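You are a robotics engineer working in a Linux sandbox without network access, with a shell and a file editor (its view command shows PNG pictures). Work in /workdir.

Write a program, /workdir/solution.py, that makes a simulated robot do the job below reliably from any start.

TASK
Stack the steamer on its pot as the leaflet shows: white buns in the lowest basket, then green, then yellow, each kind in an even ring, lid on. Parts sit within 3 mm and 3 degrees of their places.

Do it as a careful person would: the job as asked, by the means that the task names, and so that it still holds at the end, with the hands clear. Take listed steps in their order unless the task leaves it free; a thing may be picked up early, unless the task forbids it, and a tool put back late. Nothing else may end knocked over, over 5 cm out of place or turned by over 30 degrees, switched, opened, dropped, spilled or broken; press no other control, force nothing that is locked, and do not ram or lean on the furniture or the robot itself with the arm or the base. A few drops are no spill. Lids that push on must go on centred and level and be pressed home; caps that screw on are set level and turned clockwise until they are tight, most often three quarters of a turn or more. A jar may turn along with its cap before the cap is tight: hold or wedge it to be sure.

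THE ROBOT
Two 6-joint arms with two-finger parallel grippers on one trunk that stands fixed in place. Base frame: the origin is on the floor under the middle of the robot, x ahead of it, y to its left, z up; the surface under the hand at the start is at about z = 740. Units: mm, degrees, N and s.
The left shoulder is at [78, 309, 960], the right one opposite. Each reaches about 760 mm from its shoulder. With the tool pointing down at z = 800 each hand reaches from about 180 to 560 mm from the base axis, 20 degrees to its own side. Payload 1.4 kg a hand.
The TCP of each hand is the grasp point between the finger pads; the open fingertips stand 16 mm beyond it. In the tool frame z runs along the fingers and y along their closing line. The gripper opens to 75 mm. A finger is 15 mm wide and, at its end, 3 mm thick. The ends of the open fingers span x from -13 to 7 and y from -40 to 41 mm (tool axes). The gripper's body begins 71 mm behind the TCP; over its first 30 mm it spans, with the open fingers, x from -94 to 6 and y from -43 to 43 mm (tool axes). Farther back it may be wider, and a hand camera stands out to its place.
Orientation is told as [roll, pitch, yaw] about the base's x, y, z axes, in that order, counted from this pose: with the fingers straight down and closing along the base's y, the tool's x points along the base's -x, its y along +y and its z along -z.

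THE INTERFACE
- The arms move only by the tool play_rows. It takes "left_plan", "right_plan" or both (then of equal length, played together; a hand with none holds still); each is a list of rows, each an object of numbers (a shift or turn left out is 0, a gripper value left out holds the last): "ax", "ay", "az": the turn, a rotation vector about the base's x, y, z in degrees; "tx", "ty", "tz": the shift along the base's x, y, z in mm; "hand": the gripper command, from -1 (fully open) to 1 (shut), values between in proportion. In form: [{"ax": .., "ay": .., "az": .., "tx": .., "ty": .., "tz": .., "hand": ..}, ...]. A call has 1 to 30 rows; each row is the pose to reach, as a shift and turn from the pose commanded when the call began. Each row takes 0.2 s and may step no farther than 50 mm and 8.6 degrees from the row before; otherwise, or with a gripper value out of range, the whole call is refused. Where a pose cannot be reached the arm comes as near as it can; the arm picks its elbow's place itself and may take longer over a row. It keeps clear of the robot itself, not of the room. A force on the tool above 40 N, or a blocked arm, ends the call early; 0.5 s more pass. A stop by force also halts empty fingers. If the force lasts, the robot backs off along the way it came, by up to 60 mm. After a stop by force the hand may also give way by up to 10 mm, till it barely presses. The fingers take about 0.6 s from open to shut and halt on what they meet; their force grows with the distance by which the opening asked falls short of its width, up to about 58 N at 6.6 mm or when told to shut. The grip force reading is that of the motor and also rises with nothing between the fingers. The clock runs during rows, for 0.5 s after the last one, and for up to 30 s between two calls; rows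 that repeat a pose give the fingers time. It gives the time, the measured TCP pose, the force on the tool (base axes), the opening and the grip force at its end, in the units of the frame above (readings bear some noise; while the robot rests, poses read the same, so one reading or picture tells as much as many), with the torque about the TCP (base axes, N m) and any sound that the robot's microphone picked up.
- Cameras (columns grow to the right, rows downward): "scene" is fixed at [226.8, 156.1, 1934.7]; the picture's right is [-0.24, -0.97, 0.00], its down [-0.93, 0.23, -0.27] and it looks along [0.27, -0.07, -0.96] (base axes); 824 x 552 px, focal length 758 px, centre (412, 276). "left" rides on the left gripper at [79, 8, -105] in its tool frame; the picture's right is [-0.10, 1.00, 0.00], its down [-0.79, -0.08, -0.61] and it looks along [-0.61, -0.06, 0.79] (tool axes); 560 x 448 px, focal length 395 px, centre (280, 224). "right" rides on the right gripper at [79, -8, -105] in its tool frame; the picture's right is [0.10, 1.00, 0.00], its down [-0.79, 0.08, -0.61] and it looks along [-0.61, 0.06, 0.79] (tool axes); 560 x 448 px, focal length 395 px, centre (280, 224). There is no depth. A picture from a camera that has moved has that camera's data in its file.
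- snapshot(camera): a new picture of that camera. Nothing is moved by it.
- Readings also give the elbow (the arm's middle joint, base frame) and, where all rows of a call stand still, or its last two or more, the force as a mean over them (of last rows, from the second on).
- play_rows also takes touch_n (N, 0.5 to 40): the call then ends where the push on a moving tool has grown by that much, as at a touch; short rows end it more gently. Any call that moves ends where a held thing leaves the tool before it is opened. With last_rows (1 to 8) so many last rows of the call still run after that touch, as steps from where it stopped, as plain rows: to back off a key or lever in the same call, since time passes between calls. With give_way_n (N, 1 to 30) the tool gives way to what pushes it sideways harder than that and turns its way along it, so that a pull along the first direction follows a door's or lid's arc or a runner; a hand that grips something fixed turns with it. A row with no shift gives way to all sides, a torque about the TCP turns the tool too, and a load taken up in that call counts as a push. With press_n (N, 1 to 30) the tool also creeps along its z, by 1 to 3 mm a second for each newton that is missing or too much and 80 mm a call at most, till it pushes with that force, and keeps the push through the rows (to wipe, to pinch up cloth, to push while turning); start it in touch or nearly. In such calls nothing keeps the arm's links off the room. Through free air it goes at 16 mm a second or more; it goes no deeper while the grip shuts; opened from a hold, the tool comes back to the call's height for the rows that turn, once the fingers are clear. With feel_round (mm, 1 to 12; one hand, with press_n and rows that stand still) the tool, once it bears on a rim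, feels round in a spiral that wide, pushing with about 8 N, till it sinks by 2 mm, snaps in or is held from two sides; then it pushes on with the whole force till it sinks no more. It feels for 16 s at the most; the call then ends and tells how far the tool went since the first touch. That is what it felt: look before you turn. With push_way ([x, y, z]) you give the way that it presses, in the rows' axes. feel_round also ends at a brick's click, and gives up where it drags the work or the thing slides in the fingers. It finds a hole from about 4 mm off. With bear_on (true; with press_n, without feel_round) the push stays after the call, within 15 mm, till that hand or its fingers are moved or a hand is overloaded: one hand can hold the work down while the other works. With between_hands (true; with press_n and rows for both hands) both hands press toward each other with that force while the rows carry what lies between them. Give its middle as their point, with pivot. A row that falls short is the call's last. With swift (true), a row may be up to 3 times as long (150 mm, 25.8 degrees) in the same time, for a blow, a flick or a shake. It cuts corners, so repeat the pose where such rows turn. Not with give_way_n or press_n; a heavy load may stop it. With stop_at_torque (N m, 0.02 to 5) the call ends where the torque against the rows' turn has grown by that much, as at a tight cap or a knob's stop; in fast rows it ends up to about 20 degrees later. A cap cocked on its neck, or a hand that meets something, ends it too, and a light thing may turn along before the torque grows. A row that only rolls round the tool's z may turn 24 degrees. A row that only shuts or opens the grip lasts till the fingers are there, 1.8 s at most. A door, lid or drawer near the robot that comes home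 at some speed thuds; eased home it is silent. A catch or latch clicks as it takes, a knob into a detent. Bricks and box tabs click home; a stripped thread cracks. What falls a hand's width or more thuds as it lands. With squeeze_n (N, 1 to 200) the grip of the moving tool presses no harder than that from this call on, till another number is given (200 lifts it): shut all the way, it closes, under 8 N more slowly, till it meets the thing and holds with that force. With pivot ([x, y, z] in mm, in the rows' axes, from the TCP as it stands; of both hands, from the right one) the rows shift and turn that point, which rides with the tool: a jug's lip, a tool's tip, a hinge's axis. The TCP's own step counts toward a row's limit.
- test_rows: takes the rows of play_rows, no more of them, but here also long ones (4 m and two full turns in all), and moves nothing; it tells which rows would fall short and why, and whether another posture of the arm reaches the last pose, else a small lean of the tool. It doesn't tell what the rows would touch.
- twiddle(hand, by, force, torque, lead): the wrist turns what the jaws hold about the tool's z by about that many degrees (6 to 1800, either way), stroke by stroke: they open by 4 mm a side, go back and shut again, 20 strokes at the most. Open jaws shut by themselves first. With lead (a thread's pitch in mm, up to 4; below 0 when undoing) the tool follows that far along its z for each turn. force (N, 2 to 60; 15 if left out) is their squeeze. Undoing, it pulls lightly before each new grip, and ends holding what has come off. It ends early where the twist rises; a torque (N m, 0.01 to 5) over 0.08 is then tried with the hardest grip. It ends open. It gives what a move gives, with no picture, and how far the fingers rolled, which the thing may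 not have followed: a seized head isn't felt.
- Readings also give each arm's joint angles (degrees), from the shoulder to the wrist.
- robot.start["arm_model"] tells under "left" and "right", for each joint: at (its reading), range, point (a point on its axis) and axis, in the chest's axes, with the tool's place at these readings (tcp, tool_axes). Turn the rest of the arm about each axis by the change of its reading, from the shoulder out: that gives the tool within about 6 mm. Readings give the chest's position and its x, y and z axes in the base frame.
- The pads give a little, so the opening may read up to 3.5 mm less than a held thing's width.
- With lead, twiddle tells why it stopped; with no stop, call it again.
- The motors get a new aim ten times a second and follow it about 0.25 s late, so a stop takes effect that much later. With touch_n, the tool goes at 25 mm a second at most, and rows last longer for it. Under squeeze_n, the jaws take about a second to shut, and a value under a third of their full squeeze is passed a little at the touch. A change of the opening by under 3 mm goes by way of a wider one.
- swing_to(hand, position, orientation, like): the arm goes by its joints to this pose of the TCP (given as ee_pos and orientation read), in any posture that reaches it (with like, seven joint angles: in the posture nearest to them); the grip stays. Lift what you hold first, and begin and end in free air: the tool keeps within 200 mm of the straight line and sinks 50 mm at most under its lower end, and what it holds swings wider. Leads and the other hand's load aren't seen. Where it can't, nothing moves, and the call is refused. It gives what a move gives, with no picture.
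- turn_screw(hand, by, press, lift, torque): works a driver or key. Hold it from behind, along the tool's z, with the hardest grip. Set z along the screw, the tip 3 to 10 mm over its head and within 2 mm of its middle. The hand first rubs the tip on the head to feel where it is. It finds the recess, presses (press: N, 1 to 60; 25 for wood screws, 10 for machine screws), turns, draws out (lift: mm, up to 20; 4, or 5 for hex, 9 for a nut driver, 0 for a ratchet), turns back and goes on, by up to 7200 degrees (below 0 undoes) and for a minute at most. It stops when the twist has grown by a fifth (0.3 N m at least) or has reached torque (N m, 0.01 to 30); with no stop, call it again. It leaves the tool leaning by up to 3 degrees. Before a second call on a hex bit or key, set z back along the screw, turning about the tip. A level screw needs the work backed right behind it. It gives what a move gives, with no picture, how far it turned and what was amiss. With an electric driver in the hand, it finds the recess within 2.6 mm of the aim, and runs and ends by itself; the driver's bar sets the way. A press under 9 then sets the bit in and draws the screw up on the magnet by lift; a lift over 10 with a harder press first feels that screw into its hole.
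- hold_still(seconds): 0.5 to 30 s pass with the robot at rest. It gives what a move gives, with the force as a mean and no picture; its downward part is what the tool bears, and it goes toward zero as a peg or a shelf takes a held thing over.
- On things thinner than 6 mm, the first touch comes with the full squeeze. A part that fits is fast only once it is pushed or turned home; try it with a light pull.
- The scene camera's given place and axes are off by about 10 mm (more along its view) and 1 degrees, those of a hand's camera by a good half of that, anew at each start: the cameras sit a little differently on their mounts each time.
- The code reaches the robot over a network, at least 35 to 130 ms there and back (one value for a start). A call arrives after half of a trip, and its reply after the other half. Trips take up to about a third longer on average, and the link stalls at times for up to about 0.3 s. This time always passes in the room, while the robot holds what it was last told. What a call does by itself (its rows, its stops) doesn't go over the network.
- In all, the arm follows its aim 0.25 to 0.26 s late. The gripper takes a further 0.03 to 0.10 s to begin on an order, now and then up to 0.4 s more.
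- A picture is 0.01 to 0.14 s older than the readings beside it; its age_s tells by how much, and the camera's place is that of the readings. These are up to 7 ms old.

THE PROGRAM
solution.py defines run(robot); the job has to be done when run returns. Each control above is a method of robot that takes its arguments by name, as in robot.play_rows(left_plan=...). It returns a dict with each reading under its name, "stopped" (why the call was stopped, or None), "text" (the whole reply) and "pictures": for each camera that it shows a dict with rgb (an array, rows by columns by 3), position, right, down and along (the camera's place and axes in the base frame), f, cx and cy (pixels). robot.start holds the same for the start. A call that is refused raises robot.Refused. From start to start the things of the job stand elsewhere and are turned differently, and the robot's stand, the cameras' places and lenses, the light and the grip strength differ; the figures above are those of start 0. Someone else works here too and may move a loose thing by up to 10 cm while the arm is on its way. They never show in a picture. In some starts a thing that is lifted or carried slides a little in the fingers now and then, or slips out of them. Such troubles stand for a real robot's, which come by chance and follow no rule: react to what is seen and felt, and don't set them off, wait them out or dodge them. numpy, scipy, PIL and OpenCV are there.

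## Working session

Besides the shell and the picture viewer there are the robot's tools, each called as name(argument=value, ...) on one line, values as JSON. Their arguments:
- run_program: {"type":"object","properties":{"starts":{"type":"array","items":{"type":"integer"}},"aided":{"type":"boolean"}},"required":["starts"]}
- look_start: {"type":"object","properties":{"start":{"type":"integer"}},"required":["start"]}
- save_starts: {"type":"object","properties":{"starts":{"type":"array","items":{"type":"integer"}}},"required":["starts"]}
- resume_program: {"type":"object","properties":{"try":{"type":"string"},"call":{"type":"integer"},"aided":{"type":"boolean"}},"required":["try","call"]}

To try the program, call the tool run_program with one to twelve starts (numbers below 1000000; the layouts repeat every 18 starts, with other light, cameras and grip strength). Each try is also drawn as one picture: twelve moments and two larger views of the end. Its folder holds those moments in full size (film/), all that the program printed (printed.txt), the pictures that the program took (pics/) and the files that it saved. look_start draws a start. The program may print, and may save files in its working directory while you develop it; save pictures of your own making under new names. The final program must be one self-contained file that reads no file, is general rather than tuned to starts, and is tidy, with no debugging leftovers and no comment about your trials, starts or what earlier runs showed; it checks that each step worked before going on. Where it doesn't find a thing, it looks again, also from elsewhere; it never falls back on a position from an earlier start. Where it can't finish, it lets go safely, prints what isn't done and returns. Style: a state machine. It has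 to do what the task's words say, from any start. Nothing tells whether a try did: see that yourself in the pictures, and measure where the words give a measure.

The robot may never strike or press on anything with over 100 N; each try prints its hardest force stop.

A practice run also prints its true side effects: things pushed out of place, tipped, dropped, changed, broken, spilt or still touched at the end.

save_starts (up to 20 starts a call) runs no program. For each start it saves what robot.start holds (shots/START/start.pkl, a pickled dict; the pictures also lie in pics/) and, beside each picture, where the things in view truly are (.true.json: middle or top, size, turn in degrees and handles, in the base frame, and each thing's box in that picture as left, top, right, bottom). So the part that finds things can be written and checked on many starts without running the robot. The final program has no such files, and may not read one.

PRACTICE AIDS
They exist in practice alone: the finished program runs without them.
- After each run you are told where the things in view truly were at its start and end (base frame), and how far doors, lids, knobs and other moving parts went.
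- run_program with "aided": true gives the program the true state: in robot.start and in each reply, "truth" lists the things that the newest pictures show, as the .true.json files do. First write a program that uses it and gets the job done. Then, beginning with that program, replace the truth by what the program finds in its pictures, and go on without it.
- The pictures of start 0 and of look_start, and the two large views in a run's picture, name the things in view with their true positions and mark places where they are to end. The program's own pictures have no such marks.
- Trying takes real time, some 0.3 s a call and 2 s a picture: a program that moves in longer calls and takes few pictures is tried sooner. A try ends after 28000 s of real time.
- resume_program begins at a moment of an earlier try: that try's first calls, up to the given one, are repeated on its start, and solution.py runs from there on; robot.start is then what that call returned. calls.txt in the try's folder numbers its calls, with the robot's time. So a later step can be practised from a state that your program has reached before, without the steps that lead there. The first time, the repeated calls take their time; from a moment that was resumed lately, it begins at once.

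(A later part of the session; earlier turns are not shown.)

```bash
cd /workdir; cat dev/src/c_parts.py dev/src/d_arm.py
```

```text
# ---------------------------------------------------------------- fingers, handles and slats

def fit_shape(view, shape, start, spread, reaches, polarity=1):
    """Fits numbers that give edge pixels and their normals; returns them with the share of edges found."""
    values, nudges = np.array(start, float), np.eye(len(start)) * 1e-2
    prior = 1 / np.square(spread)
    for reach in reaches:
        pixels, normals = shape(values)
        jacobian = np.stack([((shape(values + nudge)[0] - pixels) * normals).sum(1) for nudge in nudges], 1) / 1e-2
        offsets, quality = colour_edge(view, pixels, normals, reach, polarity)
        step = np.zeros(len(values))
        for scale in np.geomspace(max(reach / 2, 1.0), max(reach / 5, 0.6), 4):
            weight = quality / (1 + ((offsets - jacobian @ step) / scale) ** 2) ** 2 / (2 * scale ** 2)
            step = np.linalg.solve(jacobian.T @ (jacobian * weight[:, None]) + np.diag(prior),
                                   jacobian.T @ (weight * offsets) - prior * (values - start))
        values = values + step
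    return values, float(np.mean(quality * (abs(offsets - jacobian @ step) < 1.3)))


def along(corners, counts):
    """Points spread over the sides of an open polygon, with each side's direction."""
    shares = [np.arange(1, count + 1)[:, None] / (count + 1) for count in counts]
    sides = np.diff(corners, axis=0)
    points = np.vstack([corner + share * side for corner, share, side in zip(corners, shares, sides)])
    return points, np.repeat(unit(sides), counts, axis=0)


def finger_edges(width):
    halves = [along(FINGER_EDGE * [1, side, 1] + [0, side * width / 2, 0], (10, 8, 2, 4, 8)) for side in (1, -1)]
    return np.vstack([halves[0][0], halves[1][0]]), np.vstack([halves[0][1], -halves[1][1]])


def fit_mount(view, width):
    """A camera's true place and axes on its hand, from a view posed in the tool's frame."""
    points, directions = finger_edges(width)

    def shape(values):
        moved = [view.project(p @ turn(values[3:]).T + values[:3]) for p in (points, points + 0.01 * directions)]
        return moved[0], unit(moved[1] - moved[0])[:, ::-1] * [-1, 1]

    normals, light = shape(np.zeros(6))[1], view.light
    wide, deep = np.arange(-18, 18.1, 0.9), np.arange(-15, 15.1, 2.5)
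    shifts = np.stack(np.meshgrid(wide, wide, deep), -1).reshape(-1, 3) @ view.axes.T
    pixels = view.project(points + shifts[:, None])
    contrast = np.tanh(2 * (view.sample(light, pixels + 3 * normals) - view.sample(light, pixels - 3 * normals)))
    start = np.r_[shifts[np.argmax(contrast.sum(1))], 0, 0, 0]
    values, support = fit_shape(view, shape, start, (5, 5, 5, 0.4, 0.4, 0.4), (7, 4, 3, 2, 2))
    return (view.position - values[:3]) @ turn(values[3:]), turn(values[3:]).T @ view.axes, support


def hand_hulls(width):
    """Convex sets of tool points that cover what a hand's camera sees of the hand."""
    waist = [(6, 7.5, -11), (6, 0, -11), (-30, 0, -11)]
    root = [(6, 22, -46), (6, 0, -46), (-45, 0, -29), (-45, 12, -35), (6, 26, -75), (6, 0, -75)]
    fingers = [np.vstack([part, waist]) * [1, side, 1] + [0, side * width / 2, 0]
               for part in (FINGER_EDGE[2:5], root) for side in (1, -1)]
    body = np.array([(x, y, z) for x, z in ((-62, -32), (-62, -85), (6, -85)) for y in (-90, 90)], float)
    return fingers + [body]


def tube_edges(view, points, directions, radius):
    """Both edges of a tube in the picture, with their outward normals."""
    outward = unit(np.cross(directions, points - view.position))
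    points, outward = np.vstack([points, points]), np.vstack([outward, -outward])
    pixels = view.project(points + radius * outward)
    return pixels, unit(view.project(points + (radius + 0.1) * outward) - pixels)


def tube_contrast(view, points, directions, radius):
    """How much darker than its surroundings a tube is just inside both its edges, up to 1."""
    pixels, normals = tube_edges(view, points, directions, radius)
    outside, inside = (view.sample(view.light, pixels + side * normals) for side in (2.0, -2.0))
    return np.tanh((outside - inside) / 0.12).reshape(2, -1).min(0)


def handles(yaw, start, reach, half, corner):
    """The middle lines of the pot's two U-shaped handles, from the middle of its rim, with their directions."""
    bends = np.arange(15, 90, 15.0)
    points = np.vstack([np.linspace([start, half, 0], [reach - corner, half, 0], 6),
                        [reach - corner, half - corner, 0] + corner * heading(90 - bends),
                        np.linspace([reach, half - corner, 0], [reach, 0, 0], 4)[:-1]])
    ways = heading(-np.r_[np.zeros(6), bends, np.full(3, 90.0)])
    points, ways = (np.vstack([v * [x, y, 1] for x in (1, -1) for y in (1, -1)]) @ about(2, yaw).T
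                    for v in (points, ways))
    return points - POT_HANDLE_DROP * UP, ways


def pot_yaw(view, fit):
    """Heading of the line through the pot's handles, or None where they do not show."""
    def placed(yaw):
        line, ways = handles(yaw, **POT_HANDLE)
        points = fit.origin + line
        over_rim = view.on_plane(view.project(points), fit.origin[2]) - fit.origin
        return points, ways, view.sees(points) & (np.linalg.norm(over_rim, axis=1) > POT_RIM[1] + 5)

    def outlined(yaw):
        points, ways, shown = placed(yaw)
        return (tube_contrast(view, points, ways, POT_HANDLE_TUBE) * shown).sum()

    yaw = max(np.arange(0, 180, 1.0), key=outlined)
    shown = placed(yaw)[2]
    if outlined(yaw) < 6.0 or shown.sum() < 20:
        return None

    def shape(values):
        points, ways, _ = placed(values[0])
        return tube_edges(view, points[shown], ways[shown], values[1])

    values, support = fit_shape(view, shape, (yaw, POT_HANDLE_TUBE), (2.0, 0.2), (3, 2, 2))
    return values[0] if support > 0.5 else None


def pot_under(view, fit, height, expected):
    """The pot's (x, y, heading) from a rim that lies some height over its own, or None where no handle shows."""
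    level = tilt_to(fit.axis)

    def placed(values):
        line, ways = handles(values[2], **POT_HANDLE)
        return line + [values[0], values[1], -height], ways

    line, eye = placed(expected)[0], (view.position - fit.origin) @ level
    shares = (np.linspace(0, -height, 12) - line[0, 2]) / (eye[2] - line[0, 2])
    passing = np.linalg.norm((line + np.multiply.outer(shares, eye - line))[..., :2], axis=-1)
    shown = (passing.min(0) > BASKET_RIM[1] + 8) & (passing[-1] > POT_RIM[1] + 7)
    shown &= view.sees(fit.origin + line @ level.T)
    if shown.sum() < 12:
        return None

    def shape(values):
        points, ways = (part[shown] @ level.T for part in placed(values))
        return tube_edges(view, fit.origin + points, ways, values[3])

    values, support = fit_shape(view, shape, np.r_[expected, POT_HANDLE_TUBE], (3, 3, 2, 0.2), (5, 3, 2, 2))
    return values[:3] if support > 0.8 else None


def pattern(view, fit, depth, shows):
    """Places on a disc that lies some depth under a rim, and the fine detail of their colours.

    shows picks places, given a function that tells how far from the axis their sight lines pass a height.
    """
    steps = np.arange(-56, 56.1, 0.8)
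    grid = np.stack(np.broadcast_arrays(steps[None], steps[:, None], -depth), -1)
    level = tilt_to(fit.axis)
    points, eye = fit.origin + grid @ level.T, (view.position - fit.origin) @ level

    def passing(height):
        return np.linalg.norm((grid + (eye - grid) * (height + depth) / (eye[2] + depth))[..., :2], axis=-1)

    shown = view.sees(points) & shows(passing)
    values = view.sample(view.colours, view.project(points)) * shown[..., None]
    smooth, weight = (cv2.GaussianBlur(image.astype(np.float32), (0, 0), 10) for image in (values, shown))
    return grid[shown], (values - smooth / (weight[..., None] + 1e-6))[shown].T


def across_stripes(places, detail):
    """The heading across parallel stripes, and the share of the detail that they make up."""
    def striped(yaw):
        across = places @ heading(yaw) + 60
        low, part = across.astype(int), across % 1
        sums, counts = (np.bincount(low, w * (1 - part), 122) + np.bincount(low + 1, w * part, 122)
                        for w in (detail, 1.0))
        return (sums ** 2 / (counts + 3)).sum() / (detail ** 2).sum()

    yaw = max(np.arange(0, 180, 3.0), key=striped)
    near = np.arange(-3, 3.1, 0.5)
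    yaw += max(near, key=lambda step: striped(yaw + step))
    curve = np.polyfit(near / 2, [striped(yaw + step) for step in near / 2], 2)
    return yaw + float(np.clip(-curve[1] / (2 * min(curve[0], -1e-9)), -1, 1)), curve[2]


def slat_yaw(view, fit):
    """Heading across a basket's slats, or None where they do not show."""
    places, (light, _, _) = pattern(view, fit, BASKET_DEPTH,
                                    lambda passing: (passing(-BASKET_DEPTH) < 52) & (passing(0) < 60))
    if len(places) < 3500:
        return None
    yaw, share = across_stripes(places, np.tanh(light / 0.3))
    return yaw if share > 0.6 else None


def weave_yaw(view, fit):
    """Heading across the lid's handle, from the diagonals of its weave, or None where there is no weave."""
    places, (light, _, yellow) = pattern(view, fit, WEAVE_DEPTH, lambda passing: (passing(-WEAVE_DEPTH) < 56) & (
        np.min([passing(height) for height in (0, 12, 26)], axis=0) > 26))
    if len(places) < 2000 or light.std() > 0.13:
        return None
    yaw, share = across_stripes(places, yellow)
    wave = abs(np.mean(yellow * np.exp(2j * np.pi * (places @ heading(yaw)) / WEAVE_PERIOD))) / yellow.std()
    return yaw - WEAVE_ANGLE if share > 0.3 and wave > 0.36 else None


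YAW_FINDERS = {"pot": pot_yaw, "basket": slat_yaw, "lid": weave_yaw}


def fit_held(view, kind, middle, axis):
    """Fits the rim and the wall's lower edge of a basket or lid that is near the camera and partly out of view."""
    count, (inner, outer) = 120, BASKET_RIM
    # Radius, height, the side that shows (1 toward the camera, -1 away, 0 both) and the edge's polarity.
    rings = np.array([(inner, 0, 0, 1), (outer, -BEVEL, 1, -1), (outer - BEVEL / 2, -BEVEL / 2, -1, 0),
                      (outer, FOOT + BEVEL - MIDDLES[kind], 1, 0)])

    def contour(fit):
        return [np.concatenate(parts) for parts in zip(*(circle(view, fit, *ring[:2], count) for ring in rings))]

    points, (side, polarity) = contour(Fit(middle, axis))[0], np.repeat(rings[:, 2:], count, axis=0).T
    radial = np.cross(np.cross(axis, points - middle), axis)
    facing = (unit(radial) * unit(view.position - points)).sum(1) - 0.05
    used = (facing * side >= 0) & ((points - view.position) @ view.axes[:, 2] > 20)
    return fit_edges(view, Fit(middle, axis), lambda fit: [part[used] for part in contour(fit)],
                     lambda pixels, normals, reach: colour_edge(view, pixels, normals, reach, polarity[used]),
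                     (14, 10, 6, 4, 3, 2.5), (2.0, 0.7 if kind == "basket" else 2.0, 2.0), 2.0)


def find_held(view, kind, middle, axis):
    """The best fit of a held basket or lid, in the tool's frame, where it may have slid or swung in the pads."""
    first = Fit(middle, axis)
    best, chance = fit_held(view, kind, middle, axis), np.random.default_rng(0)
    for attempt in range(360):
        if best.support > np.interp(attempt, (0, 30, 60, 240), (0.9, 0.88, 0.8, 0.72)):
            break
        base, size = [(best, 1.0), (best, 3.0), (first, 3.0 + attempt / 60)][attempt % 3]
        swung = turn(chance.normal(size=3) * size * [1.3 if kind == "lid" else 0.2, 1, 0])
        start = PADS + swung @ (base.origin - PADS) + chance.normal(size=3) * size * [0.9, 0, 0.9]
        best = max(best, fit_held(view, kind, start, swung @ base.axis), key=lambda fit: fit.support)
    return best


# ---------------------------------------------------------------- the arms

class Kinematics:
    """An arm as a swing, three pitch joints, a side joint and a roll; works on arrays of poses."""

    def __init__(self, model, chest):
        used = [0, 1, 3, 4, 5, 6]
        points = np.array(model["point"])[used] + chest
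        axes = unit(np.array(model["axis"])[used])
        tool = Rotation.from_matrix(np.array(model["tool_axes"]).T).as_matrix()
        tcp = np.array(model["tcp"]) + chest
        wrist = points[4] + axes[4] * ((points[5] - points[4]) @ axes[4])
        self.base = np.r_[points[0, :2], points[1, 2]]
        self.shoulder = np.linalg.norm(points[1] - self.base)
        self.links = np.linalg.norm(np.diff(np.vstack([points[1:4], wrist]), axis=0), axis=1)
        self.tcp = (tcp - wrist) @ tool
        angles = self.angles(tcp, tool)[0]
        swung = about(2, angles[0])
        own = [UP] + [swung[:, 1]] * 3 + [swung @ about(1, angles[1:4].sum())[:, 0], tool[:, 2]]
        travel = np.array(model["range"])[used] - np.array(model["at"])[used, None]
        self.limits = np.sort(angles[:, None] + np.sign((axes * own).sum(1))[:, None] * travel)
        self.limits += [2.0, -2.0]
        self.limits[2] = ELBOW_RANGE

    def angles(self, position, axes):
        """The joint angles for a tool pose, and the millimetres of reach that are left."""
        wrist = position - axes @ self.tcp - self.base
        swing = np.degrees(np.arctan2(wrist[..., 1], wrist[..., 0]))
        local = about(2, -swing) @ axes
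        pitch = np.arctan2(local[..., 0, 2], local[..., 2, 2]) % (2 * np.pi)
        upper, fore, last = self.links
        out = np.hypot(wrist[..., 0], wrist[..., 1]) - self.shoulder - last * np.sin(pitch)
        up = wrist[..., 2] - last * np.cos(pitch)
        span = np.hypot(out, up)
        bend = np.arccos(np.clip((span ** 2 - upper ** 2 - fore ** 2) / (2 * upper * fore), -1, 1))
        lift = np.arctan2(out, up) - np.arctan2(fore * np.sin(bend), upper + fore * np.cos(bend))
        others = [lift, bend, pitch - lift - bend, -np.arcsin(local[..., 1, 2]),
                  np.arctan2(local[..., 1, 0], local[..., 1, 1])]
        return np.stack([swing] + [np.degrees(a) for a in others], -1), upper + fore - span

    def reaches(self, positions, axes):
        angles = self.angles(positions, axes)[0]
        return ((angles > self.limits[:, 0] - 1.5) & (angles < self.limits[:, 1] + 1.5)).all(-1)

    def chain(self, angles):
        """Shoulder, elbow, forearm's end, wrist and TCP, with the tool's axes."""
        swung = about(2, angles[..., 0])
        points = [self.base + self.shoulder * swung[..., 0]]
        for k, length in enumerate(self.links):
            link = swung @ about(1, angles[..., 1:k + 2].sum(-1))
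            points.append(points[-1] + length * link[..., 2])
        axes = link @ about(0, angles[..., 4]) @ about(2, angles[..., 5])
        return np.stack(points + [points[-1] + axes @ self.tcp], -2), axes

    def weights(self, angles):
        """The torques of the arm's own weight on the pitch and side joints, in N m."""
        points, axes = self.chain(angles)
        shoulder, elbow, end, wrist, _ = np.moveaxis(points, -2, 0)
        middles = [(shoulder + elbow) / 2, (elbow + end) / 2, wrist, wrist + 75 * axes[..., 2]]
        swung = about(2, angles[..., 0])
        side = (swung @ about(1, angles[..., 1:4].sum(-1)))[..., 0]
        joints = [(shoulder, swung[..., 1]), (elbow, swung[..., 1]), (end, swung[..., 1]), (wrist, side)]
        return np.stack([sum((np.cross(middle - point, -0.0098 * mass * UP) * axis).sum(-1)
                             for middle, mass in list(zip(middles, LINK_MASSES))[k:])
                         for k, (point, axis) in enumerate(joints)], -1)


class Belief:
    """A Kalman filter over the arms' errors and the places of the things."""

    def __init__(self):
        self.mean, self.cov = np.zeros(0), np.zeros((0, 0))

    def add(self, mean, spread):
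        indices = len(self.mean) + np.arange(len(mean))
        self.mean, self.cov = np.r_[self.mean, mean], np.pad(self.cov, (0, len(mean)))
        self.loosen(indices, spread)
        return indices

    def loosen(self, indices, spread):
        self.cov[indices, indices] += np.square(spread)

    def fade(self, indices, kept, spread):
        """Forgets part of what is known of errors that wander."""
        self.mean[indices] *= kept
        self.cov[indices] *= kept[:, None]
        self.cov[:, indices] *= kept
        self.loosen(indices, spread * np.sqrt(1 - kept ** 2))

    def correct(self, indices, misfit, noise, gate=np.inf):
        """Takes in a measurement unless its surprise, which is returned, passes the gate.

        misfit maps rows of the indexed values to rows of differences that should be zero.
        """
        start = values = self.mean[indices]
        nudges = np.vstack([np.zeros(len(indices)), 1e-3 * np.eye(len(indices))])
        for _ in range(2):
            rows = misfit(values + nudges)
            slopes = (rows[1:] - rows[0]).T / 1e-3
            error = rows[0] + slopes @ (start - values)
            shared = self.cov[:, indices] @ slopes.T
            weight = np.linalg.inv(slopes @ shared[indices] + noise)
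            step = -shared @ weight @ error
            values = start + step[indices]
        surprise = float(error @ weight @ error)
        if surprise < gate:
            self.mean = self.mean + step
            self.cov = self.cov - shared @ weight @ shared.T
            self.cov = (self.cov + self.cov.T) / 2
        return surprise


class ArmModel:
    """Where a tool truly is, given its joint readings and the believed errors.

    The errors are joint offsets, their wandering part, sag per N m, the mount's
    tilt and shift, and a twist of the tool.
    """

    WANDER = np.array([0.07, 0.07, 0.09, 0.13, 0.13, 0.13])

    def __init__(self, kinematics, belief, angles):
        self.kinematics, self.belief, self.angles_seen = kinematics, belief, angles
        self.indices = belief.add(np.r_[np.zeros(12), 0.1, 0.2, 0.7, 0.7, np.zeros(8)],
                                  np.r_[2.5, 2.5, 2.5, 3.5, 2.5, 2.5, self.WANDER, 0.1, 0.15, 0.5, 0.5,
                                        0.6, 1.0, 25, 25, 25, 0.6, 0.6, 0.6])
        read = kinematics.chain(angles)[0][-1]
        belief.correct(self.indices, lambda errors: self.tool(angles, errors)[0] - read, 12.0 ** 2 * np.eye(3))

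    def arrive(self, angles):
        self.belief.fade(self.indices[6:12], np.exp(-(abs(angles - self.angles_seen) + 0.3) / 15), self.WANDER)
        self.angles_seen = angles

    def doubt(self):
        self.belief.loosen(self.indices[6:12], 3 * self.WANDER)

    @staticmethod
    def _frames(errors):
        return (about(0, errors[..., 16]) @ about(1, errors[..., 17]),
                about(0, errors[..., 21]) @ about(1, errors[..., 22]) @ about(2, errors[..., 23]))

    def links(self, angles, errors=None):
        """The true points of the chain and the true axes of the tool."""
        errors = self.belief.mean[self.indices] if errors is None else errors
        true = angles + errors[..., :6] + errors[..., 6:12]
        true[..., 1:5] += errors[..., 12:16] * self.kinematics.weights(angles)
        points, axes = self.kinematics.chain(true)
        (tilt, twist), base = self._frames(errors), self.kinematics.base
        return base + (points - base) @ np.swapaxes(tilt, -1, -2) + errors[..., None, 18:21], tilt @ axes @ twist

    def tool(self, angles, errors=None):
        points, axes = self.links(angles, errors)
        return points[..., -1, :], axes

    def solve(self, position, axes):
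        """The readings at which the tool truly has a pose, and the room left to reach and joint limits."""
        errors, kinematics = self.belief.mean[self.indices], self.kinematics
        tilt, twist = self._frames(errors)
        true, spare = kinematics.angles(kinematics.base + (position - errors[18:21] - kinematics.base) @ tilt,
                                        tilt.T @ axes @ twist.T)
        sagged = true - errors[:6] - errors[6:12]
        angles = sagged.copy()
        for _ in range(2):
            angles[..., 1:5] = sagged[..., 1:5] - errors[12:16] * kinematics.weights(angles)
        room = np.minimum(angles - kinematics.limits[:, 0], kinematics.limits[:, 1] - angles)
        return angles, np.minimum(spare, room.min(-1))
```

```bash
cd /workdir; grep -n "^def \|^class \|    def " dev/src/b_vision.py; grep -n "def fit_rim_edges" -A42 dev/src/b_vision.py; grep -n "under2" -B2 -A14 dev/dry.py | head -60; cat dev/t89.py | head -70
```

```text
4:def log_colours(rgb):
10:def table_grey(colours):
19:class View:
22:    def __init__(self, picture, grey=None):
36:    def project(self, points):
40:    def rays(self, pixels):
44:    def on_plane(self, pixels, z):
49:    def sample(image, pixels):
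55:    def hull(self, points):
59:    def hide(self, *hulls):
63:    def within(self, points):
69:    def sees(self, points):
73:    def likeness(self, kind):
97:def scan_lines(pixels, normals, reach):
102:def slope(profiles, sigma=1.0):
110:def strongest(offsets, response, reach):
122:def colour_edge(view, pixels, normals, reach, polarity=0):
134:class Fit:
137:    def __init__(self, origin, axis):
144:def fit_edges(view, fit, contour, search, reaches, shift_sd, tilt_sd, roughness=0.0):
177:def bun_contour(view, kind, fit, count=56):
197:def fit_bun(view, kind, middle, axis=UP, shift_sd=25.0, reaches=None):
201:    def search(pixels, normals, reach):
217:def fit_bun_edges(view, kind, middle, axis, shift_sd, roughness=0.0):
223:def track_bun(view, kind, middle, axis, height_sd=np.inf):
233:def find_held_bun(view, kind, middle, axis):
243:def bun_spots(view, kind, z, stride=3):
252:    def mean(offset, half):
271:def has_colour(view, kind, fit, expected=False):
290:def tipped_axes(kind, count):
296:def height_of_middle(kind, axis):
303:def find_buns(view, kind, z, wanted, expected, lost, inside=False):
310:    def plausible(fit, spot, expected):
315:    def fitted(start, axis=UP):
339:def filling_misfit(view, fit):
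347:def bun_axis(views, kind, middle, z):
349:    def centre(view):
353:    def agreement(axis):
367:def circle(view, fit, radius, height=0.0, count=72):
377:def fit_rim(view, radii, middle, axis=UP, reach=10.0, shift_sd=20.0, tilt_sd=4.0):
381:    def band(pixels, normals, reach):
395:def fit_rim_edges(view, radii, fit, reaches, shift_sd, tilt_sd):
396:    def both(fit):
399:    def edges(pixels, normals, reach):
405:def rim_spots(view, radii, z, around, span, cell=2.5):
395:def fit_rim_edges(view, radii, fit, reaches, shift_sd, tilt_sd):
396-    def both(fit):
397-        return [np.concatenate(pair) for pair in zip(*(circle(view, fit, radius) for radius in radii))]
398-
399-    def edges(pixels, normals, reach):
400-        return colour_edge(view, pixels, normals, reach, np.arange(len(pixels)) < len(pixels) // 2)
401-
402-    return fit_edges(view, fit, both, edges, reaches, shift_sd, tilt_sd)
403-
404-
405-def rim_spots(view, radii, z, around, span, cell=2.5):
406-    """Yields the places within span of a point where such a ring may lie at height z, best first."""
407-    steps = np.arange(-span - 95, span + 95, cell)
408-    points = np.stack(np.broadcast_arrays(around[0] + steps[None], around[1] + steps[:, None], z), -1)
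409-    pixels = view.project(points)
410-    light = cv2.GaussianBlur(view.sample(view.light, pixels), (0, 0), 0.7)
411-    free = cv2.erode(view.sample(view.free, pixels), np.ones((5, 5)))
412-    slopes = np.stack(np.gradient(light)[::-1])
413-    slopes *= free / (np.hypot(*slopes) + 0.04)
414-    grid = np.stack(np.meshgrid(*[np.arange(-38, 39) * cell] * 2))
415-    radius = np.hypot(*grid) + 1e-6
416-    score = np.zeros_like(light)
417-    for scale in (0.9, 0.95, 1.0, 1.05, 1.1):
418-        ring = sum(sign * np.exp(-0.5 * ((radius - r * scale) / 2.0) ** 2) for sign, r in zip((1, -0.7), radii))
419-        kernel = (grid / radius * ring / abs(ring).sum()).astype(np.float32)
420-        score = np.maximum(score, sum(cv2.filter2D(slopes[k], -1, kernel[k], borderType=cv2.BORDER_CONSTANT)
421-                                      for k in (0, 1)))
422-    score[np.linalg.norm(points[..., :2] - around[:2], axis=-1) > span] = 0
423-    while score.max() > 0.06:
424-        at = np.unravel_index(np.argmax(score), score.shape)
425-        yield points[at]
426-        score[np.linalg.norm(points - points[at], axis=-1) < 14] = 0
427-
154-        return f
155-    real_under=G.setdefault('_real_under',G['pot_under'])
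156:    def under2(view,fit,height,expected):
157-        G['fit_shape']=lambda v,sh,st,*a:(np.array(st),1.)
158-        if real_under(view,fit,height,expected) is None: return None
159-        m,R=seen_as(view,pot); d=(m-fit.origin)@tilt_to(fit.axis); return np.r_[d[:2]+rng.normal(size=2)*0.2,expected[2]+wrap(bearing(R[:,0])-expected[2],180)]
160:    G.update(pot_under=under2,track_bun=track,has_colour=lambda *a:True,find_buns=find_buns,rim_spots=rim_spots,weave_yaw=lambda v,f:0. if f.t.kind=='lid' else None,find_held_bun=held,bun_axis=axis)
161-    YAW_FINDERS.update(pot=yaw,basket=yaw,lid=yaw); World._rim=staticmethod(rim); World.map_surfaces=surfaces; Hold._measure_round=measure_round
162-    t0=time.time(); said=[]; G['print']=said.append
163-    j=Job(robot); job[0]=j
164-    for h in j.hands.values(): h.mount_support=1
165-    try: j.run()
166-    except Exception: said.append(traceback.format_exc())
167-    stack=sorted((t for t in things if np.hypot(*(t.middle-pot.middle)[:2])<60),key=lambda t:t.middle[2])
168-    print('layout',k,said,'calls',N[0],'t %.0f'%N[1],'cpu %.0f'%(time.time()-t0),'takes',j.takes,'setbacks',j.setbacks,'worst',np.round(worst[0],1),worst[1],''.join(t.kind[0].upper() if t.tipped else t.kind[0] for t in stack),flush=True)
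169-    if not verbose:
170-        out={}
171-        for s in LOG:
172-            if any(w in s for w in('TROUBLE','TOUCH','REACH','route score','SHORT','STATE search','STATE examine','EVENT','found None')):
173-                c,rest=s.split('] ',1); key=re.sub(r'[-\d.]+','',rest).strip()[:200]; num=re.findall(r'-?\d+\.\d',rest)
174-                out.setdefault(key,[]).append(c[1:].split()[0]+(':'+num[0] if num else ''))
from show import *
import re
np.set_printoptions(precision=2,suppress=True,linewidth=200)
for s in (75,79,86,92):
    folder='/workdir/runs/017_start%d'%s; L=open(folder+'/debug.txt').read().splitlines()
    rel=[int(l[1:].split()[0]) for l in L if ' released ' in l][-1]
    for V in [V for V in unpickle(folder+'/views.pkl') if V['call']>rel][:2]:
        t=[t for t in V['things'] if t[0]=='lid'][0]
        v,_=getview(folder,V['call']); f=World._rim(v,'lid',t[1],UP,0.5)
        g=fit_rim_edges(v,RIMS['lid'],Fit(f.origin,UP),(3,2.5,2,2),20,0.01)
        C=np.linalg.inv(f.information+np.diag([1e-3]*3+[1]*3)); sd=np.sqrt(np.diag(C)); sd[3:]=np.degrees(sd[3:])
        d=np.r_[f.origin-g.origin,np.cross(UP,f.axis)]; cond=d[:3]-C[:3,3:5]@np.linalg.solve(C[3:5,3:5],d[3:5])
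        print(s,'sd',sd[:5],'d',d[:3],np.degrees(d[3:5]),'cond',cond,'sup %.2f %.2f'%(f.support,g.support),'z %.1f'%g.origin[2])
E=[]
for folder in sorted(glob.glob('/workdir/runs/017_*')):
    L=open(folder+'/debug.txt').read().splitlines(); VV={V['call']:V for V in unpickle(folder+'/views.pkl')}; C=unpickle(folder+'/calls.pkl')
    pot=[t for t in C[0][2]['truth'] if t['name']=='steamer pot'][0]
    for c in [int(l[1:].split()[0]) for l in L if 'CHECK basket' in l]:
        V=VV[c]; top=[t for t in V['things'] if t[4]][0]; t=[t for t in V['things'] if t[0]=='basket' and t[1][2]>top[1][2]+30][0]
        T=[x for x in V['truth'] if x['name']=='bamboo basket' and abs(x['centre'][2]+27-t[1][2])<8]
        if not T: continue
        v,_=getview(folder,c); f=World._rim(v,'basket',t[1],UP,0.5); g=fit_rim_edges(v,RIMS['basket'],Fit(f.origin,UP),(3,2.5,2,2),20,0.01)
        a,b=(pot_under(v,x,t[1][2]-815,np.r_[0,0,top[2]]) for x in (f,g)); tr=np.subtract(pot['centre'][:2],T[0]['centre'][:2])
        if a is not None and b is not None: E.append(np.r_[t[1][2],a[:2]-tr,b[:2]-tr,a[:2]-b[:2],np.degrees(f.axis[:2])])
E=np.array(E)
for z in (862,909,956):
    e=E[abs(E[:,0]-z)<9,1:]; print(z,len(e),'mean',e.mean(0),'sd',e.std(0))
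```

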